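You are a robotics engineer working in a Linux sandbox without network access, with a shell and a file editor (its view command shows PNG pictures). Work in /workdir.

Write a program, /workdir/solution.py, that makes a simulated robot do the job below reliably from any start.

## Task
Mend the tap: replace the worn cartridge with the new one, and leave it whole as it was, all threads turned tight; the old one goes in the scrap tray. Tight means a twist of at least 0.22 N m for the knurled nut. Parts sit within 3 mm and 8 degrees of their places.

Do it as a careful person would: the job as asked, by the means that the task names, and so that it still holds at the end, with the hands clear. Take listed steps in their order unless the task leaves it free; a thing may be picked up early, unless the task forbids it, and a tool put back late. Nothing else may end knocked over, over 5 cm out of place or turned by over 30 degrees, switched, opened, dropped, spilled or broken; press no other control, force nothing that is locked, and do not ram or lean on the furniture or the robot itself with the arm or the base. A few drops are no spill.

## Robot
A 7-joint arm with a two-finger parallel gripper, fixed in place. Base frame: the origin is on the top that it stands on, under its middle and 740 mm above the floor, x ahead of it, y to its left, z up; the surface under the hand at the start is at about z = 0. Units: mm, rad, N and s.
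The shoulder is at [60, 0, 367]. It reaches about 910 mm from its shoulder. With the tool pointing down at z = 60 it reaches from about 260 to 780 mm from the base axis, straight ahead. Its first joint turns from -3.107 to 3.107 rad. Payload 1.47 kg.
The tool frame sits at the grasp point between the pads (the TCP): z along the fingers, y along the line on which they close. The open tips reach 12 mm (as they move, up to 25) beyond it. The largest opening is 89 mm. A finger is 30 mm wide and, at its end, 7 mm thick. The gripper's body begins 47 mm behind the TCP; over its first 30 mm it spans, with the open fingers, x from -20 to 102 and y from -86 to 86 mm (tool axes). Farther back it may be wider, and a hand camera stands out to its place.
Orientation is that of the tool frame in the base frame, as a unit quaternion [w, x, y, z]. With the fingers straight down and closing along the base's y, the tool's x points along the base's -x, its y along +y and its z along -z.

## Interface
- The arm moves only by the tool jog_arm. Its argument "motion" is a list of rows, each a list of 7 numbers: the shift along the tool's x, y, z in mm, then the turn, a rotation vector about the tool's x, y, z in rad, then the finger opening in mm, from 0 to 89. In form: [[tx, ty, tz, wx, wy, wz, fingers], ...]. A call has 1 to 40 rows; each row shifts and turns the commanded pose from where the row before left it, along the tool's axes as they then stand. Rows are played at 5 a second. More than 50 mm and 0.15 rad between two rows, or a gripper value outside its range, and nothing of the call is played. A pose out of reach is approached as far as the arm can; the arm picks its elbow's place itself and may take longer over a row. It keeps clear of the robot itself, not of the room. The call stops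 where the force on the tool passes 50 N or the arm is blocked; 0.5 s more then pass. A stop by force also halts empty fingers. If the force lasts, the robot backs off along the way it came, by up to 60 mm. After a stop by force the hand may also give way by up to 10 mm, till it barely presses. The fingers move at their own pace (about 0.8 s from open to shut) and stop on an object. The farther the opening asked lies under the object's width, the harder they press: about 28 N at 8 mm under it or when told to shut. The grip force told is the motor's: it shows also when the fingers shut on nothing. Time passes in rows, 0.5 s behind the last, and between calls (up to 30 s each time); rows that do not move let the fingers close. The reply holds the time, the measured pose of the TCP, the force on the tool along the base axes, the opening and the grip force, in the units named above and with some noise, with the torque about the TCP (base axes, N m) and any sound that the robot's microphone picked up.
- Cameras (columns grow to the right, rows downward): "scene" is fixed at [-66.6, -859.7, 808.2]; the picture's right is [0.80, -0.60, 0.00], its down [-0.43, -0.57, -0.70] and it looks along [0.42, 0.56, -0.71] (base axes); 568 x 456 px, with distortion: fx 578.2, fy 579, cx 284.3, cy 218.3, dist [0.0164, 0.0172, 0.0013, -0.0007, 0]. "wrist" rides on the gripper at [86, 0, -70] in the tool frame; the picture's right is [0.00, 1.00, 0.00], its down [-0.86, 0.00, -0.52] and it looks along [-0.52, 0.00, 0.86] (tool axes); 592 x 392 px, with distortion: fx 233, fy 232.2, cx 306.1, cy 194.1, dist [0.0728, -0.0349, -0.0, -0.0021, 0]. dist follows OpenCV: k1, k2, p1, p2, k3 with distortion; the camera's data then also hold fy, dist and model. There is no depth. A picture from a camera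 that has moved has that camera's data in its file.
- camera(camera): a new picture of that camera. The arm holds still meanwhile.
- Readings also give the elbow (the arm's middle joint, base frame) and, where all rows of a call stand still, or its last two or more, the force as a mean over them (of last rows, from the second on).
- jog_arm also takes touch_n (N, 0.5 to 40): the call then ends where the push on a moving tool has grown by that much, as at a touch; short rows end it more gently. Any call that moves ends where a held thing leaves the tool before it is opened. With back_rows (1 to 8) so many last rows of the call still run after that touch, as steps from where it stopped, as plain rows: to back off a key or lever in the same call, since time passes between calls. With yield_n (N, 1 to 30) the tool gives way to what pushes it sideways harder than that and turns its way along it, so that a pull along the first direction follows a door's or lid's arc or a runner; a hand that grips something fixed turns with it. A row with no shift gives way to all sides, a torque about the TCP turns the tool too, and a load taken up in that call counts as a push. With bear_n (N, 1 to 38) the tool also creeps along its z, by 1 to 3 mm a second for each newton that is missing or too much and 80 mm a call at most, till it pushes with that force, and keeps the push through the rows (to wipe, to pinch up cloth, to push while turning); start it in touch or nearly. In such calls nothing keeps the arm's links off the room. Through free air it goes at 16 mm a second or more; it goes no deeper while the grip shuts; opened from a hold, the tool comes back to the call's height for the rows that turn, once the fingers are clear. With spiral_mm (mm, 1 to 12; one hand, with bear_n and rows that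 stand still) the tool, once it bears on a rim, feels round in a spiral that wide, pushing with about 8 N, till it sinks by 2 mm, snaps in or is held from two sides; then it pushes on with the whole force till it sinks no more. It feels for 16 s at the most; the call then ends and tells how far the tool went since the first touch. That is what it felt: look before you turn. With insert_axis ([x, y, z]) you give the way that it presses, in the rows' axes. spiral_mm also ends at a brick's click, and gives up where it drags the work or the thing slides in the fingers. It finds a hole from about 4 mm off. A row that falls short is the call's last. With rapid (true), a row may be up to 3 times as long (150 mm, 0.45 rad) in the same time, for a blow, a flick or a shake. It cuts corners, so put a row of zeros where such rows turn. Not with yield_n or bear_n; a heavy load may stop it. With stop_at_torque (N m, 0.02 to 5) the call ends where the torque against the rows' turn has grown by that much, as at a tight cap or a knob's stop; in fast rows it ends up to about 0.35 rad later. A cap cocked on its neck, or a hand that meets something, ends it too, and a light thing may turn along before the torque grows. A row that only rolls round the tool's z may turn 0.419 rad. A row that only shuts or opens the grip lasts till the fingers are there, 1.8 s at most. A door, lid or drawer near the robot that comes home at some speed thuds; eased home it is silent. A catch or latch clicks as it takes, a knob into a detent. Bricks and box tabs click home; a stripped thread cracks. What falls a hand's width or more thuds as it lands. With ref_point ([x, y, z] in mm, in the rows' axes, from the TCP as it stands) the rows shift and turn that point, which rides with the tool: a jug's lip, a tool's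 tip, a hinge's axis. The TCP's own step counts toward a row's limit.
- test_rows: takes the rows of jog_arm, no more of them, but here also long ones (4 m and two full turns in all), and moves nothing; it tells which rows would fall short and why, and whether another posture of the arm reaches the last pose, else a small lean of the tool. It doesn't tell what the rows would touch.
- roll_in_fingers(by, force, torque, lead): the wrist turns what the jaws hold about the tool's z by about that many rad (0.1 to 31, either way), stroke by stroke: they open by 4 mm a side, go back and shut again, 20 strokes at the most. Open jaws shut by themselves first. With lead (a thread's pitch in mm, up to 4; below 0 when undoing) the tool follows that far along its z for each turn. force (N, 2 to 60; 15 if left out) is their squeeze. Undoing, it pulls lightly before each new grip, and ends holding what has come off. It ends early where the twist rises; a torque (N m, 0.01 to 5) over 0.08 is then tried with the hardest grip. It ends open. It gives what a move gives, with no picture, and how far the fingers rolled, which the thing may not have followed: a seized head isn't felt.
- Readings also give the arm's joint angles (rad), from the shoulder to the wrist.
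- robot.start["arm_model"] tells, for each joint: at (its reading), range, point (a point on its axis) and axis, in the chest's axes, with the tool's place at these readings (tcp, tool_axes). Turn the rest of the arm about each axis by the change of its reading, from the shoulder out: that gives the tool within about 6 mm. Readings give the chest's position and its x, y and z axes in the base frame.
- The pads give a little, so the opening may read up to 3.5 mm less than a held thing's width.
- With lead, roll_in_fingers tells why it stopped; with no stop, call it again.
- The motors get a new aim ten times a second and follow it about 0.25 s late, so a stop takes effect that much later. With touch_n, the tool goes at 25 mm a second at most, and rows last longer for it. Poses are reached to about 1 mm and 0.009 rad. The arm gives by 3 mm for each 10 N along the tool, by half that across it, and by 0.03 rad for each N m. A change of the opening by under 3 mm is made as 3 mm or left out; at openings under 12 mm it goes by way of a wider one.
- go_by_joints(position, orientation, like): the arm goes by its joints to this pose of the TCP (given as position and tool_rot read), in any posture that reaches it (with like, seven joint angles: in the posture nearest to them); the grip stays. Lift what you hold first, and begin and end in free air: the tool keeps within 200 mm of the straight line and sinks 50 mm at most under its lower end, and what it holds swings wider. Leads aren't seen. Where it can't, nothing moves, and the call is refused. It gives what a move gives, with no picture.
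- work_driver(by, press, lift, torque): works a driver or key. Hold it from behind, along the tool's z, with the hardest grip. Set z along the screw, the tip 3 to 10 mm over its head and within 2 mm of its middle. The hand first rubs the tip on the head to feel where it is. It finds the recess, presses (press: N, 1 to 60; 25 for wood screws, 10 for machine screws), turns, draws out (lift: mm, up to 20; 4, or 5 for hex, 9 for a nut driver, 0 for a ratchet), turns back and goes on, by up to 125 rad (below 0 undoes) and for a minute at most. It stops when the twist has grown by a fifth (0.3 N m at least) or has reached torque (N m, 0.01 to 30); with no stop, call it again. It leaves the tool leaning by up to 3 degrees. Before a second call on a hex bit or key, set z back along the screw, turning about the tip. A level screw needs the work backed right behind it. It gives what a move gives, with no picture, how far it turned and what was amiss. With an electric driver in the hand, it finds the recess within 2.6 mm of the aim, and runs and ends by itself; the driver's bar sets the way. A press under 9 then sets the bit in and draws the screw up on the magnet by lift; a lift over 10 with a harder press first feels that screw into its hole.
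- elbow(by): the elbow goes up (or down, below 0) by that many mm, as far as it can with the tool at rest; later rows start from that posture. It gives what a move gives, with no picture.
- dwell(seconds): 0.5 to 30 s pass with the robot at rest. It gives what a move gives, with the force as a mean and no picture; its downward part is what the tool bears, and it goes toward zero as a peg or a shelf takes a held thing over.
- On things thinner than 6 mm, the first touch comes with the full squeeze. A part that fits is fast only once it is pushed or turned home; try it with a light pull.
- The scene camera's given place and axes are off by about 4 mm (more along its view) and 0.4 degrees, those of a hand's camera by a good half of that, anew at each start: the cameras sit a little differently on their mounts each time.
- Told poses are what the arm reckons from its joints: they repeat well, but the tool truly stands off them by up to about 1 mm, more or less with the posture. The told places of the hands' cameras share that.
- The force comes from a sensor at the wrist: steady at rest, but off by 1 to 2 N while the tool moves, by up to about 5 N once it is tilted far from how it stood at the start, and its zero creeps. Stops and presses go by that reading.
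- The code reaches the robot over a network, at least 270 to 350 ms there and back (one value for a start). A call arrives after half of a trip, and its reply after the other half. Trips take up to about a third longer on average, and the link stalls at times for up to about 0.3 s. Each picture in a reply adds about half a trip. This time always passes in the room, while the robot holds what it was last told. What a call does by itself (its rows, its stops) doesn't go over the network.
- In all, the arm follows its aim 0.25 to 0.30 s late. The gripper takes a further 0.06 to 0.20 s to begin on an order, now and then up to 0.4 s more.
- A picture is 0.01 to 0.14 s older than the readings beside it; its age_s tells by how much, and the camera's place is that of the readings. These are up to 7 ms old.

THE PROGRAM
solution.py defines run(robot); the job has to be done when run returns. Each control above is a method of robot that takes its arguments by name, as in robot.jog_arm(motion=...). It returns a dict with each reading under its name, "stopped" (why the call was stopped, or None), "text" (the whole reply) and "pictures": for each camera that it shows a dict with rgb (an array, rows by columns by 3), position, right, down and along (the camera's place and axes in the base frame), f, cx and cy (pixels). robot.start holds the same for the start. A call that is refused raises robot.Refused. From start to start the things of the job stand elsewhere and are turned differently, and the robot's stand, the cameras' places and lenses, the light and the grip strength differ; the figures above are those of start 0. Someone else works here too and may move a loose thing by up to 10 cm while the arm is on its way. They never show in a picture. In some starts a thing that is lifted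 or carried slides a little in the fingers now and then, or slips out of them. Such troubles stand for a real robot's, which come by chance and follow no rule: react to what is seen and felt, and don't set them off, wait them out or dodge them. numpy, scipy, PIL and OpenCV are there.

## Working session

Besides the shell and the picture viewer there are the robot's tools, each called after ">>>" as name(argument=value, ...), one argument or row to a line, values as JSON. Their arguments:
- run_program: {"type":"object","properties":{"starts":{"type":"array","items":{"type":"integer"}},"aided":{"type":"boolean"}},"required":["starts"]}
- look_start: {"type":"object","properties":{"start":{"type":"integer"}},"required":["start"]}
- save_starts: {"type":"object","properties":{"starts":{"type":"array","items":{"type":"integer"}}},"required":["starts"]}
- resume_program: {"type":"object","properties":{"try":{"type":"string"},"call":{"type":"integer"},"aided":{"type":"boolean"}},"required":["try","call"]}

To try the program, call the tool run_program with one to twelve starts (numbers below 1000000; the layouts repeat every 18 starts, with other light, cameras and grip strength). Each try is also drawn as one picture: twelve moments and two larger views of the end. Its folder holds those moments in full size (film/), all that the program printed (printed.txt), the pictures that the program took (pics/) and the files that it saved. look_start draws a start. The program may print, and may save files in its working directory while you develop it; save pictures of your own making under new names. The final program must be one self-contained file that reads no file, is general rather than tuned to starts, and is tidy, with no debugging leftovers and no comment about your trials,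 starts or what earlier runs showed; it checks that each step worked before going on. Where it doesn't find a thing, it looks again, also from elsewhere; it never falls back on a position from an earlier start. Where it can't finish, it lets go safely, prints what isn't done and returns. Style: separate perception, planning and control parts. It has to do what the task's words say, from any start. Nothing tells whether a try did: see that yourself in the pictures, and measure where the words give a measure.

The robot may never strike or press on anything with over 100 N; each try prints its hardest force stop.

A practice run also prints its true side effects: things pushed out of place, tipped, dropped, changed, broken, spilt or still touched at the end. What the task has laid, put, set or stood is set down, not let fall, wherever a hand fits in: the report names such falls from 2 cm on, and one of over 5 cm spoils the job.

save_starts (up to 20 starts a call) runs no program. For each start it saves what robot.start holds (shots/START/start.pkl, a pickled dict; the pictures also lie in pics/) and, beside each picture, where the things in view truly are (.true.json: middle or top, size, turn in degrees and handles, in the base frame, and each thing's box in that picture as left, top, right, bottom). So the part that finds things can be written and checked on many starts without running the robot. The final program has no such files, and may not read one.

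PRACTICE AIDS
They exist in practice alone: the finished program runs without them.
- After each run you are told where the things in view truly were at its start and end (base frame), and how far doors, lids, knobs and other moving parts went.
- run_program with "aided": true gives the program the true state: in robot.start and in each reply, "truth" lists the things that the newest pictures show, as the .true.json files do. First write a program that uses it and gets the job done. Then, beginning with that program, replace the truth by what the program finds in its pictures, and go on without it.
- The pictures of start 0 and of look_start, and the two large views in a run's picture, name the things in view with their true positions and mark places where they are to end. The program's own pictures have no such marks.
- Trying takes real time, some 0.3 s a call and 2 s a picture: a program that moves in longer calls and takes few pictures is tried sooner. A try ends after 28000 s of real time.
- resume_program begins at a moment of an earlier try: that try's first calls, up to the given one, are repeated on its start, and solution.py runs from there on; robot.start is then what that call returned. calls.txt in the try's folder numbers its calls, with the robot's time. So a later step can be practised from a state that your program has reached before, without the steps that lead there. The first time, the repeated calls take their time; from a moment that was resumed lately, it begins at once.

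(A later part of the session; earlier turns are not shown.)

```bash
cd /workdir; cat src/d_plan.py src/e_arm.py
```

```text
# ======================================================================================
# Planning
# ======================================================================================

SHOULDER = np.array([60.0, 0.0, 367.0])
WRIST_HEIGHT, WRIST_OFFSET, ARM_LENGTH = 247.0, 76.0, 632.0
NEAREST_REACH = 200.0
PITCHES = (-1.05, 0.52)                 # between these the hand and its camera clear the table
CARRY_HEIGHT = 42.0                     # of a carried part over the table
MARGIN = 30.0                           # a hand that is farther from everything counts as clear


@dataclass(frozen=True)
class Block:
    """A box with rounded edges that stands for a known thing."""
    pose: Pose
    half: tuple
    rounding: float = 0.0

    @staticmethod
    def rod(start, end, radius):
        along = end - start
        turn = Rotation.align_vectors([along], [UP])[0].as_matrix()
        return Block(Pose((start + end) / 2, turn), (0, 0, np.linalg.norm(along) / 2), radius)

    def distance(self, points):
        beyond = np.abs(self.pose.local(points)) - self.half
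        return np.linalg.norm(np.maximum(beyond, 0), axis=-1) + np.minimum(beyond.max(-1), 0) - self.rounding


def fixture_blocks(tap):
    """The board, the tap's body and the spout."""
    spout = (tap @ Pose.of(0, 0, 0, SPOUT_YAW)).at(SPOUT_LINE)
    return [Block(tap, (BOARD_HALF[0], BOARD_HALF[1] + 12, BOARD_TOP + 4)),
            Block.rod(tap.p, tap.at([0, 0, 75]), 27.0),
            *(Block.rod(start, end, 12.0) for start, end in zip(spout, spout[1:]))]


def part_blocks(part, pose):
    if part in CARTRIDGES:
        return [Block.rod(pose.at([0, 0, 12]), pose.at([0, 0, 30]), 17.0), Block.rod(pose.p, pose.at([0, 0, 60]), 7.0)]
    rounding = part.height / 2
    blocks = [Block(pose @ Pose.of(0, 0, rounding), (part.radius - rounding,) * 2 + (0,), rounding)]
    if part is HANDLE:
        blocks.append(Block.rod(pose.at([0, 0, 20]), pose.at([68, 0, 23]), 10.0))
    return blocks


def part_points(part):
    """Points on the corners of a part."""
    points = [circle([0, 0, height], radius, "grey", 8).points for radius, height in part.profile if radius]
    return np.concatenate(points + [np.linspace([30, 0, 20], [75, 0, 22], 4)] * (part is HANDLE))


def underside(part, pose):
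    return pose.at(part_points(part))[:, 2].min()


def resting(part, point, ground, yaw, pitch):
    """A part that rests on the ground with its waist over a point."""
    pose = Pose.of(*point[:2], 0, yaw, pitch) @ Pose.of(0, 0, -WAIST)
    return pose.shifted(UP * (ground - underside(part, pose)))


def tray_blocks(tray):
    return [Block(tray, (*TRAY_HALF, TRAY_RIM))]


def hand_points(opening, steep=False):
    """Points all over the hand, in its own frame; the wrist counts too if the hand leans steeply."""
    side, tip = opening / 2, np.interp(opening, [33, 70, 89], [25.5, 19, 13])
    boxes = [((-38, 38), (-53, 53), (60, 130)), ((-22, 22), (-53, 53), (47, 60)),
             ((-57, -38), (-25, 25), (85, 125)), ((75, 105), (-45, 45), (60, 105)),
             ((38, 75), (-25, 25), (85, 105)), ((-42, 42), (-42, 42), (130, 260))]
    boxes += [((-80, 80), (-80, 80), (210, 310))] * steep
    for sign in (-1, 1):
        boxes += [((-12, 12), (sign * side, sign * (side + 9)), (-tip, 15)),
                  ((-15, 15), (sign * side, sign * (side + 28)), (15, 45)),
                  ((-18, 18), (sign * side, sign * (side + 44)), (45, 72))]
    grids = (np.meshgrid(*(np.linspace(low, high, int(abs(high - low) / 20) + 2) for low, high in box)) for box in boxes)
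    return np.concatenate([np.stack(grid, -1).reshape(-1, 3) for grid in grids])


class Space:
    """The room over the table; a cell is empty once a camera has seen the table through it."""
    STEP = 12.0
    OVERHANG = 10       # layers in which a thing may stand out over empty cells

    def __init__(self):
        axes = np.arange(-600, 960, self.STEP), np.arange(-900, 900, self.STEP), np.arange(1, 25) * self.STEP
        self.cells = np.stack(np.meshgrid(*axes, indexing="ij"), -1).astype(np.float32)
        self.empty = np.zeros(self.cells.shape[:3], bool)
        self._distances = None

    def carve(self, view, tap):
        """Takes in a view; the board and the tray are low, so they count like the table."""
        low = (view.table | view.red).astype(np.uint8)
        board = tap.at([[x * BOARD_HALF[0], y * BOARD_HALF[1], BOARD_TOP]
                        for x in np.linspace(-1, 1, 5) for y in np.linspace(-1, 1, 9)])
        pixels = view.project(board[view.shows(board)])
        if len(pixels) > 2:
            cv2.fillConvexPoly(low, cv2.convexHull(pixels.round().astype(np.int32)), 1)
        low = np.pad(low, 1)
        index = np.nonzero(~self.empty)
        cells = self.cells[index]
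        column, row = np.clip(view.project(cells).round() + 1, 0, np.array(low.shape[::-1]) - 1).astype(int).T
        sight = view.camera.p - cells
        self.empty[index] = (low[row, column] > 0) & (sight[:, 2] > 0.5 * np.hypot(sight[:, 0], sight[:, 1]))
        self._distances = None

    def explain(self, blocks, margin=22.0):
        """Leaves the cells round known things to their blocks."""
        index = np.nonzero(~self.empty)
        self.empty[index] = np.min([block.distance(self.cells[index]) for block in blocks], 0) < margin
        self._distances = None

    def distance(self, points):
        """How far the points are from all that may be there."""
        if self._distances is None:
            layers = np.arange(self.empty.shape[2] + 5)
            heights = np.where(self.empty.any(-1), self.empty.argmax(-1), self.empty.shape[2])
            taken = layers < ndimage.grey_closing(heights, 3)[..., None]
            taken[..., :self.OVERHANG] |= ~self.empty[..., :self.OVERHANG]
            taken = ndimage.binary_opening(taken, np.ones((2, 2, 1)))
            self._distances = (ndimage.distance_transform_edt(~taken) - 0.7) * self.STEP
        index = (points - self.cells[0, 0, 0]) / self.STEP
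        return ndimage.map_coordinates(self._distances, np.moveaxis(index, -1, 0), order=1, mode="nearest")


def heading(point):
    return np.arctan2(point[1] - SHOULDER[1], point[0] - SHOULDER[0])


def radius_of(point):
    return np.hypot(*(point - SHOULDER)[:2])


def polar(direction, radius, height):
    return np.array([SHOULDER[0] + radius * np.cos(direction), SHOULDER[1] + radius * np.sin(direction), height])


def wrist_roll(hand):
    """About where the last joint stands for a hand pose."""
    return wrap(heading(hand.p) - hand.yaw)


def overreach(hand):
    """By how much a hand pose is too far for the arm."""
    wrist = hand.at(UP * WRIST_HEIGHT) - SHOULDER
    along = wrist @ hand.R[:, 2]
    return np.hypot(np.linalg.norm(wrist - along * hand.R[:, 2]) - WRIST_OFFSET, along) - ARM_LENGTH


def in_reach(hand):
    return overreach(hand) < 0 and radius_of(hand.at(UP * WRIST_HEIGHT)) > NEAREST_REACH


def drawn_in(hand, nearest=0.0):
    """The pose, shifted toward or from the arm's axis until the arm reaches it."""
    outward = polar(heading(hand.p), 1, 0) - polar(0, 0, 0)
    hand = hand.shifted(outward * max(nearest - radius_of(hand.p), 0))
    while overreach(hand) > 0 and radius_of(hand.p) > 300:
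        hand = hand.shifted(-outward * (overreach(hand) + 0.5))
    return hand


def at_height(hand, height):
    return hand.shifted(UP * (height - hand.p[2]))


def level(hand):
    return Pose.of(*hand.p, hand.yaw)


def line(start, goal, step):
    """Poses on the straight way."""
    turn, lean = wrap(goal.yaw - start.yaw), goal.pitch - start.pitch
    count = int(np.ceil(max(np.linalg.norm(goal.p - start.p) / step, (abs(turn) + abs(lean)) / 0.125, 1)))
    return [Pose.of(*(start.p + share * (goal.p - start.p)), start.yaw + share * turn, start.pitch + share * lean)
            for share in np.arange(1, count + 1) / count]


def sweep(start, roll, goal, height, step=35.0):
    """Upright poses on a level arc round the arm's axis; the hand turns the way that its last joint allows."""
    swing = wrap(heading(goal.p) - heading(start.p))
    near, far = radius_of(start.p), radius_of(goal.p)
    turn = swing + roll - wrap(roll + wrist_roll(goal) - wrist_roll(start))
    count = int(np.ceil(max(np.hypot(far - near, swing * max(near, far)) / step, abs(turn) / 0.125, 1)))
    return [drawn_in(Pose.of(*polar(heading(start.p) + share * swing, near + share * (far - near), height),
                             start.yaw + share * turn))
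            for share in np.arange(count + 1) / count]


def grasp_pose(part, place, yaw, pitch=0.0):
    """The hand on a part that stands at place; it leans about the middle of its pads."""
    return Pose.of(*place.at(UP * (part.hold - 18)), yaw, pitch) @ Pose.of(0, 0, 18)


def rest_for(held):
    """The most nearly upright pitch that a held part can be set down with, and the hand's pitch for it."""
    rests = np.array([0, 0.5, -0.5, 1]) * np.pi
    pitches = wrap(rests - upright(held).pitch)
    possible = np.clip(pitches, *PITCHES)
    index = np.argmax(np.abs(pitches - possible) < 0.15)
    return rests[index], possible[index]


class Planner:
    """Knows where things are, and chooses hand poses and ways that keep clear of them."""
    YAWS = np.radians(np.arange(0, 360, 15))
    LEANS = (0.0, 0.12, -0.12, 0.22, -0.22, 0.35, -0.35)
    TRAVEL_HEIGHTS = (150.0, 175.0, 200.0, 240.0, 290.0, 345.0)

    def __init__(self):
        self.space = Space()
        self.tap = self.tray = None
        self.places = {}        # of the parts that are not in the hand
        self.strangers = []     # blocks for unknown things that were felt

    def home(self, part):
        return self.tap.shifted(UP * part.home)

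    def on_tap(self, place):
        return np.hypot(*(place.p - self.tap.p)[:2]) < 15 and place.p[2] > 60

    def in_tray(self, point, margin=0.0):
        return self.tray is not None and np.all(np.abs(self.tray.local(point)[:2]) < TRAY_HALF - margin)

    def ground(self, point):
        """The height that a loose part stands at."""
        if np.all(np.abs(self.tap.local(point)[:2]) < BOARD_HALF):
            return BOARD_TOP
        return TRAY_FLOOR if self.in_tray(point) else 0.0

    def blocks(self, without=None):
        blocks = fixture_blocks(self.tap) + self.strangers + (tray_blocks(self.tray) if self.tray else [])
        return blocks + [block for part, place in self.places.items() if part is not without
                         for block in part_blocks(part, place)]

    def crowding(self, hands, points, blocks):
        """A cost that is 0 where the points, riding with the hand poses, are clear of everything."""
        points = np.array([hand.at(points) for hand in hands])
        unseen = np.clip(1 - self.space.distance(points) / MARGIN, 0, 1)
        known = np.min([block.distance(points) for block in blocks], 0) if blocks else np.full(unseen.shape, MARGIN)
        costs = unseen ** 2 + np.clip(1 - known / MARGIN, 0, 1) ** 2 + 10 * np.clip(8 - known, 0, 10)
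        return costs.sum(1).max()

    def cost(self, hand, points, blocks):
        """How bad it is to bring the hand down to a pose."""
        if not in_reach(hand):
            return np.inf
        way = [hand.shifted(UP * lift) for lift in (0, 35, 70)]
        return self.crowding(way, points, blocks) + roll_cost(hand)

    def tap_pose(self, part, yaws):
        """The hand on a part that sits on the tap, with the best of the yaws from the lever."""
        hands = [grasp_pose(part, self.home(part), self.tap.yaw + yaw) for yaw in yaws]
        return min(hands, key=lambda hand: self.cost(hand, hand_points(part.opening), []))

    def grasps(self, part):
        """Hand poses for a loose part, the best first."""
        place, points, blocks = self.places[part], hand_points(part.opening), self.blocks(without=part)
        yaws = place.yaw + (np.array([0, np.pi]) if part is HANDLE else self.YAWS)

        def cost(hand):
            fitting = at_height(self.tap @ place.inverse() @ hand, part.home + part.hold)
            keyed = part in (HANDLE, NEW)
            return self.cost(hand, points, blocks) + 60 * abs(hand.pitch) + keyed * min(self.cost(fitting, points, []), 20)
        return ranked([grasp_pose(part, place, yaw, lean) for yaw in yaws for lean in self.LEANS], cost)

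    def fallen_grasps(self, part):
        """Hand poses across a fallen part, the best first; good ones let it be set down more upright."""
        place, points, blocks = self.places[part], hand_points(2 * part.radius + 22), self.blocks(without=part)
        pad = place.at(UP * WAIST)
        pad[2] = max(pad[2], self.ground(pad) + 15)
        yaws = self.YAWS if place.tilt > 2.9 else np.arctan2(*place.R[1::-1, 2]) + np.array([0, np.pi])

        def cost(hand):
            righting = abs(rest_for(hand.inverse() @ place)[0]) < place.tilt - 0.3
            return self.cost(hand, points, blocks) + 5 * abs(hand.pitch) + 15 * (part is not WORN and not righting)
        return ranked([Pose.of(*pad, yaw, pitch) @ Pose.of(0, 0, 18)
                       for yaw in yaws for pitch in (PITCHES[1], 0.4, 0.2, 0.0, -0.2, -0.4)], cost)

    def parkings(self, part, held, start):
        """Hand poses that set a held part on free table near the tap, as upright as can be, the best first."""
        spots = level_grid(self.tap.p, 420, 20.0, 12.0).reshape(-1, 3)
        blocks = self.blocks()
        room = np.min([self.space.distance(spots)] + [block.distance(spots) for block in blocks], 0)
        x, y, _ = self.tap.local(spots).T
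        beyond_spout = np.abs(wrap(np.arctan2(y, x) - SPOUT_YAW)) < 0.8
        worth = (0.5 * (np.hypot(x, y) + np.abs(y)) + 0.6 * np.hypot(*(spots - start.p).T[:2]) + 120 * beyond_spout
                 + 6 * np.clip(90 - room, 0, None) + 3 * np.clip(np.abs(np.hypot(*(spots - SHOULDER).T[:2]) - 460) - 170, 0, None))
        rest, pitch = rest_for(held)
        steep = bool(abs(pitch) > 0.6)
        points = hand_points(max(part.opening, 2 * part.radius + 22 * steep), steep)
        points = np.concatenate([points, held.at(part_points(part))])
        costs = {}
        for index in np.argsort(worth)[:600:3] if steep else np.argsort(worth)[:25]:
            outward = heading(spots[index]) + np.array([-0.15, 0, 0.15]) + np.pi * (pitch > 0)
            for turn in wrap(outward - start.yaw if steep else self.YAWS[::2]):
                hand = setting(part, held, spots[index], 0.0, start.yaw + turn, pitch)
                costs[hand] = self.cost(hand, points, blocks) + worth[index] / 50 + 0.6 * abs(turn)
                if rest and np.isfinite(costs[hand]):
                    again = Pose.of(*spots[index, :2], 38, hand.yaw + np.pi * (rest < 0), PITCHES[1])
                    costs[hand] += min(self.cost(again, hand_points(part.opening), blocks), 50)
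        return ranked(costs, costs.get)

    def scrappings(self, held):
        """Hand poses that set the held cartridge in the tray, standing or lying, the best first."""
        lean = upright(held).pitch
        level = np.round(lean / (np.pi / 2)) * np.pi / 2 - lean
        lying = abs(lean) > np.pi / 4
        points, blocks = hand_points(WORN.opening), self.blocks()
        costs = {}
        for x in (-1, 0, 1):
            for y in (-1, 0, 1):
                spot = self.tray.at([*(TRAY_HALF - 32) * [x, y], 0])
                for yaw in self.YAWS[::2]:
                    for pitch in level + np.array(self.LEANS[:5]):
                        hand = setting(WORN, held, spot, TRAY_FLOOR, yaw, pitch)
                        if all(self.in_tray(point, 10) for point in (hand @ held).at(part_points(WORN))) or not lying:
                            costs[hand] = self.cost(hand, points, blocks) + 40 * abs(pitch - level) + abs(x) + abs(y)
        return ranked(costs, costs.get)

    def route(self, start, roll, goal, points):
        """The lowest clear way: straight up, across, and down to the goal."""
        blocks = self.blocks() if self.tap else []
        ways = []
        for height in self.TRAVEL_HEIGHTS[0 if self.tap else -1:]:
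            height = max(height, goal.p[2], min(start.p[2], 180))
            across = sweep(start, roll, goal, height)
            ways.append((self.crowding(across[2:-2] or across, points, blocks) + height / 25, across))
        across = min(ways, key=lambda way: way[0])[1]
        up = [drawn_in(pose) for pose in line(start, at_height(level(start), across[0].p[2]), 25.0)]
        down = [drawn_in(pose) for pose in line(at_height(level(goal), across[0].p[2]), goal, 25.0)]
        return up + across[1:] + down

    def lowest(self, poses, points, margin, floor):
        """For each pose, the lowest height from which up the points keep a margin from everything."""
        heights, blocks = np.arange(floor, self.TRAVEL_HEIGHTS[-1], 6.0), self.blocks()
        lowest = []
        for pose in poses:
            stack = at_height(pose, 0).at(points) + heights[:, None, None] * UP
            room = np.min([self.space.distance(stack)] + [block.distance(stack) for block in blocks], 0)
            lowest.append(heights[np.any(room < margin, 1)].max(initial=floor - 6.0) + 6.0)
        return np.array(lowest)

    def carriage(self, start, roll, goal, part, held):
        """A low way for a held part, which crosses the board's edge by the shortest line."""
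        load = held.at(part_points(part))
        points = np.concatenate([hand_points(2 * part.radius, bool(abs(goal.pitch) > 0.6)), load])
        floor = CARRY_HEIGHT - min((load @ pose.R[2]).min() for pose in (start, level(start), goal))
        leaving, coming = (np.hypot(*((pose @ held).p - self.tap.p)[:2]) < 15 for pose in (start, goal))
        ways = []
        for side in (1, -1) if leaving != coming else (0,):
            aside = self.tap.R[:, 0] * side * (BOARD_HALF[0] + part.radius + 20)
            first, last = level(start).shifted(aside * leaving), level(goal).shifted(aside * coming)
            across = sweep(first, wrap(roll + wrap(wrist_roll(first) - wrist_roll(start))), last, floor, 18.0)
            poses = [start] + line(start, first, 30.0)[:-1] + across + line(last, goal, 30.0)
            heights = ndimage.maximum_filter1d(self.lowest(poses, points, 15.0, floor), 3)
            heights[-1] = max(heights[-1], goal.p[2])
            heights = np.minimum(np.maximum.accumulate(heights), np.maximum.accumulate(heights[::-1])[::-1])
            poses = [drawn_in(at_height(pose, height)) for pose, height in zip(poses, heights)]
            lengths = np.linalg.norm(np.diff([pose.p for pose in poses], axis=0), axis=1)
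            ways.append((lengths @ (heights[1:] - floor + 20), poses))
        poses = [start]
        for pose in min(ways, key=lambda way: way[0])[1] + [goal]:
            if np.linalg.norm(pose.p - poses[-1].p) > 3 or abs(wrap(pose.yaw - poses[-1].yaw)) > 0.02 or pose is goal:
                poses += line(poses[-1], pose, 36.0)
        return poses[1:]

    def viewpoints(self, point, roll):
        """Low hand poses that show a point from three sides, beginning near the last joint's roll."""
        hands = [drawn_in(Pose.of(*point[:2], 150, heading(point) - side * np.copysign(2.1, roll)) @ Pose.of(15, 0, 0), 240.0)
                 for side in (1, 0, -1)]
        heights = self.lowest(hands, hand_points(89), 25.0, 110.0)
        return [drawn_in(at_height(hand, height)) for hand, height in zip(hands, heights)]

    def lookout(self, point, height, roll=0.0):
        """A hand pose from which the camera shows a point and what is round it."""
        return drawn_in(Pose.of(*point[:2], height, heading(point) - roll), nearest=260.0)


def roll_cost(hand):
    roll = abs(wrist_roll(hand))
    return 0.2 * roll + 60 * max(roll - 2.4, 0) ** 2


def upright(held):
    """A part's pose in the hand, without the turn about its own axis."""
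    return Pose.of(*held.p, 0, np.arctan2(held.R[0, 2], held.R[2, 2]))


def setting(part, held, spot, ground, yaw, pitch):
    """The hand pose with this yaw and pitch in which a held part touches the ground at a spot."""
    hand = Pose.of(0, 0, 0, yaw, pitch)
    place = hand @ held
    return hand.shifted([*(spot - place.at(UP * WAIST))[:2], ground - underside(part, place)])


def ranked(hands, cost):
    costs = {hand: cost(hand) for hand in hands}
    return sorted((hand for hand in costs if np.isfinite(costs[hand])), key=costs.get)


# ======================================================================================
# Control
# ======================================================================================

FLIP = np.array([1.0, -1.0, -1.0])      # between the hand's axes and the robot's tool axes
SLIPPED = "left the tool"
SQUEEZE = 7.5                           # by how much the fingers are told to close beyond a part's width


class Trouble(Exception):
    """A step did not work."""


class Dropped(Trouble):
    """The held part has left the fingers."""

    def __init__(self, part):
        super().__init__(f"the {part.name} slipped out of the fingers")
        self.part = part


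class Arm:
    """Moves the hand between poses, and notices when it is stopped or loses what it holds."""

    def __init__(self, robot):
        self.robot = robot
        self.opening = 89.0
        self.holding = None
        self.sounds = []
        self._note(robot.start)
        self.mount = self.pose.inverse() @ told_camera(robot.start["pictures"]["wrist"])

    def _note(self, reply):
        w, x, y, z = reply["tool_rot"]
        self.pose = Pose(np.array(reply["position"], float), Rotation.from_quat([x, y, z, w]).as_matrix() * FLIP)
        self.gap = reply["finger_gap"]
        self.joints, self.elbow = reply["joint angles"], np.array(reply["elbow"], float)
        self.roll = self.joints[6]
        self.stopped = reply["stopped"] or ""
        if reply.get("heard"):
            self.sounds.append(str(reply["heard"]))
        if self.holding and (SLIPPED in self.stopped or self.gap < self.opening + 2.5):
            part, self.holding = self.holding, None
            raise Dropped(part)
        return self.stopped

    def heard(self, sound):
        """Whether that sound came since the last time of asking."""
        sounds, self.sounds = self.sounds, []
        return any(sound in text for text in sounds)

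    def look(self, camera="wrist"):
        picture = self.robot.camera(camera=camera)["pictures"][camera]
        return View(picture, self.pose @ self.mount, self.pose) if camera == "wrist" else View(picture, told_camera(picture))

    def _rows(self, poses):
        rows, before = [], self.pose
        for pose in poses:
            step = before.inverse() @ pose
            turn = Rotation.from_matrix(step.R).as_rotvec()
            rows.append([*map(float, step.p * FLIP), *map(float, turn * FLIP), self.opening])
            before = pose
        return rows

    def _play(self, rows, **options):
        for first in range(0, len(rows), 40):
            if self._note(self.robot.jog_arm(motion=rows[first:first + 40], **options)):
                break
        return self.stopped

    def _still(self, count=1):
        return [[0, 0, 0, 0, 0, 0, self.opening]] * count

    def reaches(self, poses):
        sparse = poses[::-1][::int(np.ceil(len(poses) / 30))][::-1]
        return not self.robot.test_rows(motion=self._rows(sparse)).get("would fall short")

    def follow(self, poses):
        """Goes through the poses and comes to rest."""
        steps, before = [], self.pose
        for pose in poses:
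            steps += line(before, pose, 45.0)
            before = pose
        if SLIPPED in self._play(self._rows(steps) + self._still()):    # fingers that only pressed have come off
            self.follow(steps[np.argmin([np.linalg.norm(step.p - self.pose.p) for step in steps]):])
        elif self.stopped:
            raise Trouble(f"the arm was {self.stopped.split(';')[0]}")

    def move(self, goal, step=30.0):
        self.follow(line(self.pose, goal, step))

    def rise(self, by, step=20.0):
        self.follow([drawn_in(pose) for pose in line(self.pose, self.pose.shifted(UP * by), step)])

    def straighten(self):
        if abs(self.pose.pitch) > 0.05:
            self.follow([drawn_in(pose) for pose in line(self.pose, level(self.pose), 30.0)])

    def raise_elbow(self):
        """Brings the elbow back up if it has swung aside."""
        if abs((self.elbow - SHOULDER) @ turn_z(heading(self.pose.p))[:, 1]) > 120:
            self._note(self.robot.elbow(by=300))

    @property
    def twisted(self):
        """Whether the forearm has turned over, as it may after the hand leant steeply."""
        return abs(self.joints[4]) > 1.7

    def untwist(self):
        """Turns the forearm back; the hand swings, so it has to be high over the table."""
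        x, y, z, w = Rotation.from_matrix(self.pose.R * FLIP).as_quat()
        like = [heading(self.pose.p), -0.3, 0.0, 2.2, 0.0, 1.2, wrist_roll(self.pose)]
        self._note(self.robot.go_by_joints(position=self.pose.p.tolist(), orientation=[w, x, y, z], like=like))

    def feel(self, goal, touch, step=5.0, **options):
        """Goes straight toward the goal until it touches something; tells whether it did."""
        return bool(self._play(self._rows(line(self.pose, goal, step)) + self._still(), touch_n=touch, **options))

    def settle(self, goal, tolerance=0.35):
        """Creeps the last bit onto a pose."""
        for _ in range(5):
            miss = goal.p - self.pose.p
            if np.hypot(*miss[:2]) < tolerance and abs(miss[2]) < 0.8 and abs(wrap(goal.yaw - self.pose.yaw)) < 0.012:
                break
            self.move(goal)

    def fingers(self, opening):
        self.opening = float(opening)
        self._play(self._still())

    def grip(self, part, width):
        """Shuts the fingers on a part where it has about that width."""
        self.fingers(width - SQUEEZE)
        self._play(self._still(2))
        if abs(self.gap - width) > 4:
            raise Trouble(f"the fingers did not close on the {part.name}")
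        self.holding = part

    def release(self, opening):
        self.holding = None
        self.fingers(opening)

    def press(self, force):
        """Pushes down with the fingertips, and lifts them off again."""
        self._play(self._still(10), bear_n=force)
        self._play(self._rows(line(self.pose, self.pose.shifted(UP * 10), 5.0)) + self._still())

    def wiggle(self, turn):
        """Turns the held part about the hand's axis while it bears lightly on what is under it."""
        count = int(np.ceil(abs(turn) / 0.02))
        self._play([[0, 0, 0, 0, 0, -turn / count, self.opening]] * count, bear_n=5, yield_n=1.5, stop_at_torque=0.3)

    def feel_round(self):
        """Lets a held part that bears on a rim find its way in."""
        self._play(self._still(5), bear_n=9, spiral_mm=3)

    def screw(self, turn, force, torque):
        """Turns the nut between the jaws, clockwise if turn is above 0; returns why it stopped."""
        lead = float(np.sign(turn) * THREAD_PITCH)
        return self._note(self.robot.roll_in_fingers(by=turn, force=force, torque=torque, lead=lead))
```

```bash
cd /workdir; cat src/f_job.py; cat dev/hook.py dev/x2.py dev/ed.py dev/lib.py
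```

```text
# ======================================================================================
# The job
# ======================================================================================

SURE, FAINT = 0.55, 0.35    # support from which a part counts as seen: anywhere, and where it is expected
CLEAR = 155.0               # a part whose foot is this high passes over the cartridge's stem
TRIES = 5


class Job:
    def __init__(self, robot):
        self.robot = robot
        self.arm = Arm(robot)
        self.plan = Planner()
        self.views = []             # recent ones of the wrist camera
        self.held = None            # pose of the held part in the hand
        self.gripped = None         # the same as a free fit told it when the part was gripped

    # ---------------------------------------------------------------- looking and going

    def look(self):
        view = self.arm.look()
        self.views = self.views[-7:] + [view]
        if self.plan.tap and view.hand.p[2] > 130:
            self.plan.space.carve(view, self.plan.tap)
        return view

    def route(self, goal):
        if self.arm.holding:
            return self.plan.carriage(self.arm.pose, self.arm.roll, goal, self.arm.holding, self.held)
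        return self.plan.route(self.arm.pose, self.arm.roll, goal, hand_points(self.arm.gap))

    def limber(self):
        """Brings the empty arm back into its usual posture."""
        self.arm.raise_elbow()
        if self.arm.twisted:
            self.arm.follow(self.route(self.plan.lookout(polar(heading(self.arm.pose.p), 370, 0), 420)))
            self.arm.untwist()

    def travel(self, goal):
        if not self.arm.holding:
            self.limber()
        self.arm.follow(self.route(goal))

    def above(self, hand):
        """The pose over a hand pose from which it is looked at and approached."""
        if self.arm.holding not in (None, WORN):
            return drawn_in(hand.shifted(UP * CARRY_HEIGHT))
        return drawn_in(at_height(hand, max(hand.p[2] + 55, 150)))

    def choose(self, hands):
        """The first of the hand poses that the arm can get to."""
        if not self.arm.holding:
            self.limber()
        for hand in hands[:12]:
            if self.arm.reaches(self.route(self.above(hand)) + [hand]):
                return hand
        raise Trouble("the arm reaches no fitting pose")

    def descend(self, hand):
        if self.arm.feel(hand, touch=7):
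            raise Trouble("something is in the hand's way")

    def survey(self):
        """Finds the tap and the tray, sets the camera right and maps the room."""
        self.plan = Planner()
        scene = self.arm.look("scene")
        board = find_board(scene) or self.seek(find_board)
        side = np.sign(wrist_roll(board))
        views = []
        for x, y, z, yaw in ((20, 0, 345, 0), (60, 130, 345, 1.3), (90, -130, 345, 2.4), (0, 0, 250, 1.4), (0, 0, 195, 0)):
            hand = Pose.of(*board.at([x, y * side, z]), board.yaw + side * yaw)
            self.travel(drawn_in(hand, nearest=280.0 if z > 300 else 0.0))
            views.append(self.look())
        dots, score = find_dots(views[-2:], board.p, 45, HANDLE.home + DOT_HEIGHT)
        flipped = abs(wrap(dots.yaw - board.yaw)) > np.pi / 2
        tap, mount, support = calibrate(views, Pose.of(*dots.p[:2], 0, board.yaw + np.pi * flipped), self.arm.mount)
        if score < 0.12 or support < SURE:
            raise Trouble("the tap was not made out")
        self.arm.mount, self.plan.tap = mount, tap
        self.plan.places = {part: self.plan.home(part) for part in (HANDLE, DOME, NUT, WORN)}
        self.plan.tray = find_tray(scene)
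        for view in [scene] + views:
            self.plan.space.carve(view, tap)
        self.plan.space.explain(self.plan.blocks())
        self.spot(NEW, views, tap.p, 420)

    def seek(self, finder):
        """Looks over the whole table, with both cameras, for the board or the tray."""
        start = heading(self.arm.pose.p)
        for direction in sorted(np.arange(-1.6, 1.7, 0.8), key=lambda direction: abs(direction - start)):
            self.travel(self.plan.lookout(polar(direction, 430, 0), 345, roll=2.4))
            found = finder(self.look()) or finder(self.arm.look("scene"))
            if found:
                return found
        raise Trouble("the tap or the tray was not found")

    def spot(self, part, views, centre, reach):
        """Notes where the views show a loose part; tells whether they do."""
        found = []
        for view in views:
            place, support = find_part(view, part, centre, reach, 0.0)
            if place is None or support < SURE or self.plan.ground(place.p):
                for ground in (TRAY_FLOOR, BOARD_TOP):
                    place, support = find_part(view, part, centre, reach, ground)
                    if place is not None and self.plan.ground(place.p) == ground and support >= SURE:
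                        break
                else:
                    continue
            found.append((support / np.linalg.norm(view.camera.p - place.p), place))
        if found:
            self.plan.places[part] = max(found, key=lambda entry: entry[0])[1]
            self.plan.space.explain(part_blocks(part, self.plan.places[part]))
        return bool(found)

    def search(self, part):
        """Finds a loose part: round where it was last seen, then all round the tap."""
        centres = [self.plan.places[part].p] if part in self.plan.places else []
        stations = [(centre, 200, roll) for centre in centres for roll in (0.0, 2.2, -2.2)]
        stations += [(self.plan.tap.at([x, y, 0]), 290, roll) for roll in (0.0, 2.2)
                     for x, y in ((0, 0), (150, 180), (150, -180), (-100, -200), (-100, 200), (330, 0))]
        for centre, height, roll in stations:
            self.travel(self.plan.lookout(centre, height, roll))
            if self.spot(part, [self.look()], centre, height):
                return
        self.plan.places.pop(part, None)
        raise Trouble(f"the {part.name} was not found")

    def see_lug(self):
        """Looks straight down on the new cartridge to see which way its lug points."""
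        for roll in (0.0, 2.0, -2.0):
            hand = Pose.of(*self.plan.places[NEW].p[:2], 190, heading(self.plan.places[NEW].p) - roll)
            self.travel(drawn_in(hand @ Pose.of(-self.arm.mount.p[0], 0, 0), nearest=240.0))
            view = self.look()
            if not self.spot(NEW, [view], self.plan.places[NEW].p, 130):
                self.search(NEW)
                continue
            place, score = find_lug([view], self.plan.places[NEW])
            self.plan.places[NEW] = place
            if score > 0.25:
                return
        raise Trouble("the lug of the new cartridge was not seen")

    def note_grip(self, part, place):
        """Shuts the fingers on a part that stands at about place, and sees how it lies in them."""
        self.arm.grip(part, part.width)
        del self.plan.places[part]
        view = self.look()
        centred = place.shifted(-view.hand.R[:, 1] * view.hand.local(place.at(UP * part.hold))[1])
        seen, support = fit_part(view, part, centred, STANDING)
        place = seen if support >= FAINT and not self.plan.on_tap(place) else centred
        self.held = view.hand.inverse() @ place
        self.gripped = view.hand.inverse() @ fit_part(view, part, place, IN_FINGERS)[0]
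        return view

    def check_hold(self):
        """Sees whether the held part has slid in the fingers; returns its pose, and whether that was seen."""
        if self.gripped is None:
            return self.arm.pose @ self.held, False
        part, view = self.arm.holding, self.look()
        seen, support = find_slide(view, part, view.hand @ self.gripped)
        seen = view.hand.inverse() @ seen
        slide = seen @ self.gripped.inverse()
        sure = support >= FAINT and part is not WORN
        if sure and (np.linalg.norm(seen.p - self.gripped.p) > 1.5 or slide.tilt > 0.01):
            self.held, self.gripped = slide @ self.held, seen
        return view.hand @ self.held, sure

    # ---------------------------------------------------------------- taking and setting down

    def take_loose(self, part):
        """Picks up a part that stands on the table."""
        if part not in self.plan.places:
            self.search(part)
        if part is NEW:
            self.see_lug()
        for _ in range(TRIES):
            hand = self.choose(self.plan.grasps(part))
            self.arm.fingers(part.opening)
            self.travel(self.above(hand))
            if self.close_in(part, hand):
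                self.note_grip(part, self.plan.places[part])
                self.arm.rise(40, step=8.0)
                return
        raise Trouble(f"the {part.name} does not stay in its place")

    def close_in(self, part, hand):
        """Brings the open fingers down round a part, looking on the way; False if it has moved."""
        for lift in (part.height + 28 - part.hold + 20, 0.0, None):
            before = self.plan.places[part]
            view = self.look()
            place, support = fit_part(view, part, before, STANDING)
            if support < FAINT or np.linalg.norm(place.p - before.p) > 8:
                self.arm.move(self.above(hand))
                if not self.spot(part, [self.look()], before.p, 150):
                    self.search(part)
                if part is NEW:
                    self.see_lug()
                return False
            self.plan.places[part] = place
            hand = grasp_pose(part, place, hand.yaw + wrap(place.yaw - before.yaw), hand.pitch)
            if lift is not None:
                self.descend(hand.shifted(UP * lift))
        self.arm.settle(hand, tolerance=0.7)
        return True

    def take_fallen(self, part):
        """Picks up a part that lies on its side or its head."""
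        place = self.plan.places[part]
        hand = self.choose(self.plan.fallen_grasps(part))
        self.arm.fingers(2 * part.radius + 22)
        self.travel(self.above(hand))
        self.descend(hand)
        self.arm.settle(hand, tolerance=1.0)
        self.arm.grip(part, 2 * part.radius)
        del self.plan.places[part]
        held = upright(self.arm.pose.inverse() @ place)
        self.held = held.shifted([0, -held.p[1], 0])
        self.gripped = None
        self.arm.rise(50, step=8.0)
        self.arm.straighten()

    def reach_round(self, part, yaws):
        """Brings the open fingers down round a part on the tap."""
        hand = at_height(self.plan.tap_pose(part, yaws), self.plan.places[part].p[2] + part.hold)
        self.arm.fingers(part.opening)
        self.travel(self.above(hand))
        self.descend(hand)
        self.arm.settle(hand)

    def take_from_tap(self, part, yaws):
        self.reach_round(part, yaws)
        return self.note_grip(part, self.plan.places[part])

    def set_down(self, hand):
        """Lowers the held part until it bears, and lets go; False if it meets something too soon."""
        part = self.arm.holding
        self.arm.feel(hand.shifted(UP * 20), touch=5)
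        for _ in range(4):
            height = self.arm.pose.p[2]
            if not self.arm.feel(hand.shifted(-UP * 10), touch=3.5, step=1.5) or height - self.arm.pose.p[2] < 1.5:
                break
        place, seen = self.check_hold()
        ground = self.plan.ground(place.at(UP * WAIST))
        if underside(part, place) - ground > (5 if seen else 22):
            self.arm.move(self.above(hand))
            return False
        rest = np.round((self.arm.pose.pitch + upright(self.held).pitch) / (np.pi / 2)) * np.pi / 2
        yaw = self.arm.pose.yaw if rest else place.yaw
        self.plan.places[part] = resting(part, place.at(UP * WAIST), ground, yaw, rest)
        self.arm.release(min(self.arm.gap + 26, 89))
        self.arm.rise(max(part.height + 45 - self.arm.pose.p[2], 50))
        self.arm.straighten()
        return True

    def park(self):
        """Stands the held part on free table."""
        part = self.arm.holding
        for _ in range(TRIES):
            hand = self.choose(self.plan.parkings(part, self.held, self.arm.pose))
            spot = (hand @ self.held).p
            self.travel(self.above(hand))
            view = self.look()
            self.plan.tray = find_tray(view, spot, 250, 3.0) or self.plan.tray
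            for other, place in list(self.plan.places.items()):
                if not self.plan.on_tap(place) and np.linalg.norm(place.p - spot) < 200:
                    self.spot(other, [view], place.p, 120)
            if min(block.distance(spot) for block in self.plan.blocks()) < part.radius + 25:
                continue
            if self.set_down(hand):
                return
            self.plan.strangers.append(Block.rod(spot, spot + 20 * UP, 30.0))
        raise Trouble(f"no room was found for the {part.name}")

    def recover(self, trouble):
        """Gets the hand free and learns where the part that it had is now."""
        if isinstance(trouble, Dropped):
            self.arm.fingers(trouble.part.opening)
            self.retrieve(trouble.part)
        elif self.arm.holding:
            self.lift_clear()
            self.park()
        else:
            self.arm.fingers(max(self.arm.opening, self.arm.gap + 15) if self.arm.gap < 70 else self.arm.opening)
            self.arm.rise(max(200 - self.arm.pose.p[2], 10))

    def retrieve(self, part):
        """Finds a part that has fallen from the hand, on the tap or on the table."""
        hand = self.arm.pose
        self.arm.rise(max(190 - hand.p[2], 10))
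        off_axis = np.hypot(*(hand.p - self.plan.tap.p)[:2])
        self.plan.places[part] = at_height(hand, 0)
        view = self.look()
        if off_axis < 40:
            fits = [fit_part(view, part, self.plan.tap.shifted(UP * height), ASKEW, reaches=(8, 5, 2.5, 1.5))
                    for height in (part.rest, part.entry, part.entry + 12)]
            place, support = max(fits, key=lambda fit: fit[1])
            if support >= SURE and self.plan.on_tap(place):
                self.plan.places[part] = at_height(self.plan.tap, place.p[2])
                return
        if self.spot(part, [view], hand.p, 200):
            return
        if off_axis < 10 and part is WORN:
            self.plan.places[part] = self.plan.home(part)
        else:
            self.search(part)

    def attempt(self, step, *parts):
        """Does a step, and does it again after each mishap."""
        trouble = None
        for _ in range(TRIES):
            try:
                if trouble:
                    self.recover(trouble)
                return step(*parts)
            except Trouble as error:
                trouble = error
                print(f"Mishap: {trouble}.")
        raise trouble

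    # ---------------------------------------------------------------- the steps

    def is_on_tap(self, part):
        return part in self.plan.places and self.plan.on_tap(self.plan.places[part])
< truncated lines 327-369 >
...45, step=3.0)
        elif WORN in self.plan.places and self.plan.in_tray(self.plan.places[WORN].p):
            return
        else:
            self.take_loose(WORN)
        self.plan.tray = self.plan.tray or self.seek(find_tray)
        for _ in range(TRIES):
            hand = self.choose(self.plan.scrappings(self.held))
            self.travel(self.above(hand))
            self.plan.tray = find_tray(self.look(), self.plan.tray.p, 180, 2.0) or self.seek(find_tray)
            if self.plan.in_tray((hand @ self.held).p, margin=26) and self.set_down(hand):
                return
        raise Trouble("the worn cartridge could not be set down in the tray")

    def put_on(self, part):
        """Fetches a part and lowers it onto the tap; ends with the open fingers round it."""
        if self.is_on_tap(part):
            if self.plan.places[part].p[2] < part.rest + 1.8:
                return self.reach_round(part, (0, np.pi))
            self.take_from_tap(part, (0, np.pi))
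            self.lift_clear()
            self.park()
        self.take_loose(part)
        if self.held.tilt > 0.15:
            self.park()
            self.take_loose(part)
        if part in (NUT, DOME):
            yaw = self.plan.tap_pose(part, self.plan.YAWS).yaw + self.held.yaw
        else:
            yaw = self.plan.places.get(NEW, self.plan.tap).yaw

        def hand_for(height):
            return Pose.of(*self.plan.tap.p[:2], height, yaw) @ self.held.inverse()
        self.travel(hand_for(part.entry + 18 if part is NEW else CLEAR))
        self.check_hold()
        if self.held.tilt > 0.15:
            raise Trouble(f"the {part.name} has tilted in the fingers")
        self.arm.settle(at_height(hand_for(0), self.arm.pose.p[2]), tolerance=1.0)
        self.descend(hand_for(part.entry + 7))
        self.check_hold()
        self.arm.settle(hand_for(part.entry + 7))
        place = self.sink(part)
        self.plan.places[part] = Pose.of(*self.plan.tap.p[:2], part.rest, place.yaw)
        self.arm.release(part.opening)

    def sink(self, part):
        """Lowers the held part until it rests on the tap, easing it in where it catches."""
        turns = [0.06, -0.12, 0.18, -0.24, 0.3, -0.36] if part in (HANDLE, NEW) else []
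        rounds = 2
        while True:
            way = (self.arm.pose @ self.held).p[2] - part.rest + 4
            self.arm.feel(self.arm.pose.shifted(-UP * way), touch=9, step=1.0, yield_n=1.5)
            place, _ = self.check_hold()
            above = place.p[2] - part.rest
            if above < 1.8:
                return place
            if turns and (part is HANDLE or above < 10):
                self.arm.wiggle(turns.pop(0) * (1 if part is HANDLE else 1.6))
            elif rounds:
                rounds -= 1
                self.arm.feel_round()
            else:
                raise Trouble(f"the {part.name} does not go onto the tap")

    def height_on_tap(self, part):
        """How far above its home the picture shows a part on the tap."""
        place, support = fit_part(self.look(), part, at_height(self.plan.places[part], part.home), ON_AXIS,
                                  reaches=(8, 5, 2.5, 1.5))
        if support < FAINT * (0.5 if part is NUT else 1):      # the cartridge hides half of the nut
            raise Trouble(f"the {part.name} is not seen on the tap")
        self.plan.places[part] = place
        return place.p[2] - part.home

    def fit_cartridge(self):
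        self.put_on(NEW)
        self.arm.rise(50)

    def fit_nut(self):
        self.put_on(NUT)
        self.arm.settle(Pose.of(*self.plan.tap.at(UP * (NUT.rest + NUT.hold)), self.arm.pose.yaw))
        for _ in range(8):
            stop = self.arm.screw(2 * np.pi, force=20, torque=NUT_TORQUE)
            if stop:
                break
        self.arm.fingers(NUT.opening)
        if self.height_on_tap(NUT) > 1.2 or "rose to the torque" not in stop:
            raise Trouble("the nut is not tight")
        self.arm.rise(50)

    def press_on(self, part):
        """Puts the dome or the handle on and presses it home with the fingertips."""
        self.put_on(part)
        self.arm.rise(part.height + 38 - part.hold)
        self.arm.fingers(14 if part is HANDLE else 28)
        over = Pose.of(*self.plan.tap.at(UP * (part.rest + part.height + 32)), self.arm.pose.yaw)
        self.arm.heard("snap")
        for force in (24, 30, 36):
            self.arm.move(over)
            self.arm.settle(over, tolerance=0.7)
            self.arm.feel(over.shifted(-UP * 14), touch=3, step=1.5)
            self.arm.press(force)
            self.arm.rise(12)
            if self.arm.heard("snap"):
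                break
        self.arm.fingers(part.opening)
        if self.height_on_tap(part) > 0.9:
            raise Trouble(f"the {part.name} did not snap home")

    def run(self):
        self.attempt(self.survey)
        self.attempt(self.pull_off, HANDLE)
        self.attempt(self.pull_off, DOME)
        self.attempt(self.unscrew)
        self.attempt(self.scrap)
        self.attempt(self.fit_cartridge)
        self.attempt(self.fit_nut)
        self.attempt(self.press_on, DOME)
        self.attempt(self.press_on, HANDLE)
        self.arm.rise(80)


def run(robot):
    Job(robot).run()


import builtins as _b, pickle as _pk, sys as _sys, time as _time, traceback as _tb
np.set_printoptions(precision=1, suppress=True, linewidth=200)
_log = open('log.txt', 'w')
def _p(*a): _b.print(*a, file=_log, flush=True)
def print(*a): _p('PRINT', *a); _b.print(*a)
_S = dict(n=0, truth={}, t=0, depth=0, calls=0, job=None)
_NAMES = {'handle': 'tap handle'}
def _true(part):
    t = _S['truth'].get(_NAMES.get(part.name, part.name))
    if not t: return None
    c = np.array(t['centre'], float); y = np.radians(t['yaw'] - 90); f = np.array([np.cos(y), np.sin(y), 0])
    c -= f * (27.5 if part is HANDLE else 1.5 if part in CARTRIDGES else 0); c[2] -= part.height / 2
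    return Pose.of(*c, y), t['tilt']
def _err(part, pose):
    t = _true(part)
    if t is None or pose is None: return ''
    return 'err %s %.0fdeg tilt %s' % (_S['job'].arm.pose.R.T @ (pose.p - t[0].p), np.degrees(wrap(pose.yaw - t[0].yaw)), t[1])
_note0 = Arm._note
def _note(self, reply):
    _S['t'] = reply['t']; _S['last'] = reply
    if reply['stopped']: _p('  ' * _S['depth'] + '| stop:', reply['stopped'].replace('the force on the tool changed by as much as was asked','TOUCH').split(';')[0][:70], np.array(reply['position']), np.array(reply['contact_force']), reply['finger_gap'])
    if reply.get('heard') : _p('  ' * _S['depth'] + '| heard:', reply['heard'])
    return _note0(self, reply)
Arm._note = _note
_look0 = Arm.look
def _look(self, camera='wrist'):
    f = _sys._getframe(1)
    while f.f_code.co_name in ('look', '<listcomp>', '_w'): f = f.f_back
    rep = self.robot.camera(camera=camera); rb = self.robot; self.robot = type('R', (), dict(camera=lambda s, camera: rep))(); v = _look0(self, camera); self.robot = rb; _S['n'] += 1
    _S['truth'] = {t['name']: t for t in rep.get('truth') or []}
    d = dict(rep['pictures'][camera]); d['rgb'] = cv2.imencode('.png', np.asarray(d['rgb']))[1]
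    j = _S['job']
    d.update(hand=(self.pose.p, self.pose.R), camera=(v.camera.p, v.camera.R), truth=rep.get('truth'), gap=self.gap, holding=self.holding and self.holding.name,
             tap=j.plan.tap and (j.plan.tap.p, j.plan.tap.R), places={k.name: (q.p, q.R) for k, q in j.plan.places.items()}, held=j.held and (j.held.p, j.held.R))
    _pk.dump(d, open('%03d_%s.pkl' % (_S['n'], f.f_code.co_name), 'wb'))
    return v
Arm.look = _look
_fit0 = fit_part
def fit_part(view, part, pose, spread, **k):
    r = _fit0(view, part, pose, spread, **k)
    if _sys._getframe(1).f_code.co_name != '<listcomp>' and not _sys._getframe(1).f_code.co_name.startswith('find_'):
        _p('  ' * _S['depth'] + '| #%d fit' % _S['n'], part.name, 'sup %.2f' % r[1], 'moved', r[0].p - pose.p, 'tilt %.1f' % np.degrees(r[0].tilt), _err(part, r[0]))
    return r
_find0 = find_part
def find_part(view, part, *a):
    r = _find0(view, part, *a); _p('  ' * _S['depth'] + '| #%d find' % _S['n'], part.name, a[1:], 'sup %.2f' % r[1], r[0] and r[0].p, _err(part, r[0])); return r
_slide0 = find_slide
def find_slide(view, part, pose):
    r = _slide0(view, part, pose); _p('  ' * _S['depth'] + '| #%d slide' % _S['n'], part.name, 'sup %.2f' % r[1], 'moved', view.hand.R.T @ (r[0].p - pose.p), 'tilt %.1f' % np.degrees(r[0].tilt), _err(part, r[0])); return r
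_car0 = Planner.carriage
def _car(self, *a):
    r = _car0(self, *a)
    if _sys._getframe(2).f_code.co_name == 'travel': _p('  ' * _S['depth'] + '| way', ' '.join('%d,%d,%d' % tuple(self.tap.local((q @ a[-1]).p)) for q in r))
    return r
Planner.carriage = _car
_lug0 = find_lug
def find_lug(*a):
    r = _lug0(*a); _p('  ' * _S['depth'] + '| #%d lug %.2f' % (_S['n'], r[1]), _err(NEW, r[0])); return r
def _show(x):
    if isinstance(x, Pose): return '%s y%.0f p%.0f r%.1f' % (x.p, np.degrees(x.yaw), np.degrees(x.pitch), wrist_roll(x))
    return x.name if isinstance(x, Part) else repr(x)[:30] if isinstance(x, (bool, float, str, int)) else ''
def _wrap(cls, name):
    fn = getattr(cls, name)
    def _w(self, *a, **k):
        if cls is Job: _S['job'] = self
        _p('  ' * _S['depth'] + '%s t=%.0f' % (name, _S['t']), *map(_show, a)); _S['depth'] += 1
        try:
            r = fn(self, *a, **k)
            if _show(r): _p('  ' * _S['depth'] + '->', _show(r))
            if name == 'note_grip': _p('  ' * _S['depth'] + 'held', _show(self.held), 'gap', self.arm.gap)
            if name == 'travel' and abs(self.arm.roll - wrist_roll(self.arm.pose)) > 0.5: _p('  ' * _S['depth'] + 'ROLL', self.arm.roll, _S['last']['elbow'])
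            return r
        except Exception as e:
            _p('  ' * _S['depth'] + 'RAISED', type(e).__name__, e); raise
        finally: _S['depth'] -= 1
    setattr(cls, name, _w)
for _n, _f in list(vars(Job).items()):
    if callable(_f) and _n not in ('__init__', 'look', 'route', 'above', 'descend', 'is_on_tap', 'attempt', 'limber'): _wrap(Job, _n)
for _n in ('wiggle', 'feel_round', 'press', 'untwist'): _wrap(Arm, _n)
_run0 = run
def run(robot):
    try: _run0(robot)
    except Exception: _p(_tb.format_exc()); _b.print('EXC', _tb.format_exc()[-250:])
    _b.print('t', _S['t'], 'looks', _S['n'], 'cpu %.0f' % _time.process_time())

def _shoot(self, part, tag):
    place = self.plan.places[part]
    _p('SHOOT', _S['n'] + 1, part.name, tag, place.p.round(1).tolist(), place.R[:, 2].round(3).tolist())
    self.arm.fingers(89)
    for hand in self.plan.viewpoints(place.at(UP * WAIST), self.arm.roll):
        self.travel(hand); self.look()
    t = _S['truth'].get(_NAMES.get(part.name, part.name)); _p('TRUE', t)
def _flip(self, part):
    self.plan.places[part] = self.plan.places[part] @ Pose.of(0, 0, part.height, 0, np.pi)
_sd = Job.set_down
def _sd2(self, hand):
    _p('JOINTS', np.array(_S['last']['joint angles']), _S['last']['elbow']); return _sd(self, hand)
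Job.set_down = _sd2
def _jrun(self):
    self.survey()
    self.attempt(self.pull_off, HANDLE); self.attempt(self.pull_off, DOME); self.attempt(self.unscrew)
    for part in (NUT, DOME):
        _shoot(self, part, 'up')
        for k, tags in enumerate((('side', 'inverted'), ('side', 'up'))):
            if k == 0: _flip(self, part)
            for tag in tags:
                self.take_fallen(part); self.park()
                if k == 0: _flip(self, part)
                _shoot(self, part, tag)
                if k == 0 and tag == 'side': _flip(self, part)
    self.take_from_tap(WORN, self.plan.YAWS); self.arm.rise(45, step=3.0); self.park()
    for part in (NEW, WORN):
        _shoot(self, part, 'up')
        true = self.plan.places[part]
        self.plan.places[part] = true @ Pose.of(0, 0, 2 * WAIST, 0, np.pi)
        self.take_fallen(part); self.held = self.held @ Pose.of(0, 0, 2 * WAIST, 0, np.pi)
        _rf = rest_for
        globals()['rest_for'] = lambda held: (-np.pi / 2, PITCHES[0])
        self.park()
        globals()['rest_for'] = _rf
        _shoot(self, part, 'side')
        self.take_fallen(part)
        if part is NEW: self.park(); _shoot(self, part, 'up')
    hand = self.choose(self.plan.scrappings(self.held)); self.travel(self.above(hand)); self.set_down(hand); _shoot(self, WORN, 'tray')
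Job.run = _jrun
def sub(f,a,b,n=1):
    f='/workdir/src/'+{'A':'a_head','B':'b_view','C':'c_fit','D':'d_plan','E':'e_arm','F':'f_job'}.get(f,f)+'.py'
    s=open(f).read(); assert s.count(a)>=1,(f,a); open(f,'w').write(s.replace(a,b) if n==0 else s.replace(a,b,n))
def cut(f,a,b,new):
    """replace from the text a up to (not including) the text b"""
    f='/workdir/src/'+{'A':'a_head','B':'b_view','C':'c_fit','D':'d_plan','E':'e_arm','F':'f_job'}.get(f,f)+'.py'
    s=open(f).read(); i=s.index(a); j=s.index(b,i+1) if b else len(s); open(f,'w').write(s[:i]+new+s[j:])
import pickle,json,time,sys,glob,re
sys.path.insert(0,'dev')
from mont import mont
exec(''.join(open(f).read() for f in sorted(glob.glob('src/[a-d]_*.py'))))
np.set_printoptions(precision=2,suppress=True,linewidth=200)
def L(f): return pickle.load(open(f,'rb'))
NOM=Pose(np.array([85.6,0.2,70.6]),Rotation.from_rotvec(np.radians([109.7,-109.7,-30.57])).as_matrix())
def V(f,mount=None):
    d=L(f)
    if d['rgb'].ndim<3: d['rgb']=cv2.imdecode(d['rgb'],1)
    hand=Pose(*d['hand']) if 'hand' in d else Pose(d['tcp'],d['R']*[1,-1,-1])
    cam=hand@mount if mount is not None else Pose(*d['camera']) if 'camera' in d else told_camera(d) if d['f']>400 else hand@NOM
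    v=View(d,cam,hand); v.truth={t['name']:t for t in d.get('truth') or []}; v.d=d; v.f=f
    return v
def show(view,pose,outlines,size=70,scale=4,edges=None,centre=None):
    c=view.project(pose.at(np.mean(np.concatenate([o.points for o in outlines]),0)) if centre is None else centre).round().astype(int)
    M=np.array([[scale,0,-(c[0]-size)*scale],[0,scale,-(c[1]-size)*scale]],float)
    im=cv2.warpAffine(view.rgb.astype(np.uint8),M,(2*size*scale,2*size*scale),flags=cv2.INTER_CUBIC)
    for o in outlines:
        for p in view.project(pose.at(o.points)): cv2.circle(im,tuple(np.round((M@[*p,1])*16).astype(int)),16,(255,0,255),-1,cv2.LINE_AA,4)
    if edges is not None:
        for p,w in zip(edges.pixels,edges.weights):
            if w>0: cv2.circle(im,tuple(np.round((M@[*p,1])*16).astype(int)),14,(0,255,255),-1,cv2.LINE_AA,4)
    return im
PARTS={'tap handle':HANDLE,'dome cover':DOME,'knurled nut':NUT,'worn cartridge':WORN,'new cartridge':NEW}
def true(v,part):
    t=v.truth.get([k for k in PARTS if PARTS[k] is part][0])
    if not t: return None
    c=np.array(t['centre'],float); y=np.radians(t['yaw']-90); f=np.array([np.cos(y),np.sin(y),0])
    c-=f*(27.5 if part is HANDLE else 1.5 if part in CARTRIDGES else 0); c[2]-=part.height/2
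    return Pose.of(*c,y)
def pic(run,n): return V(glob.glob('runs/%s/%03d_*.pkl'%(run,n))[0])
```

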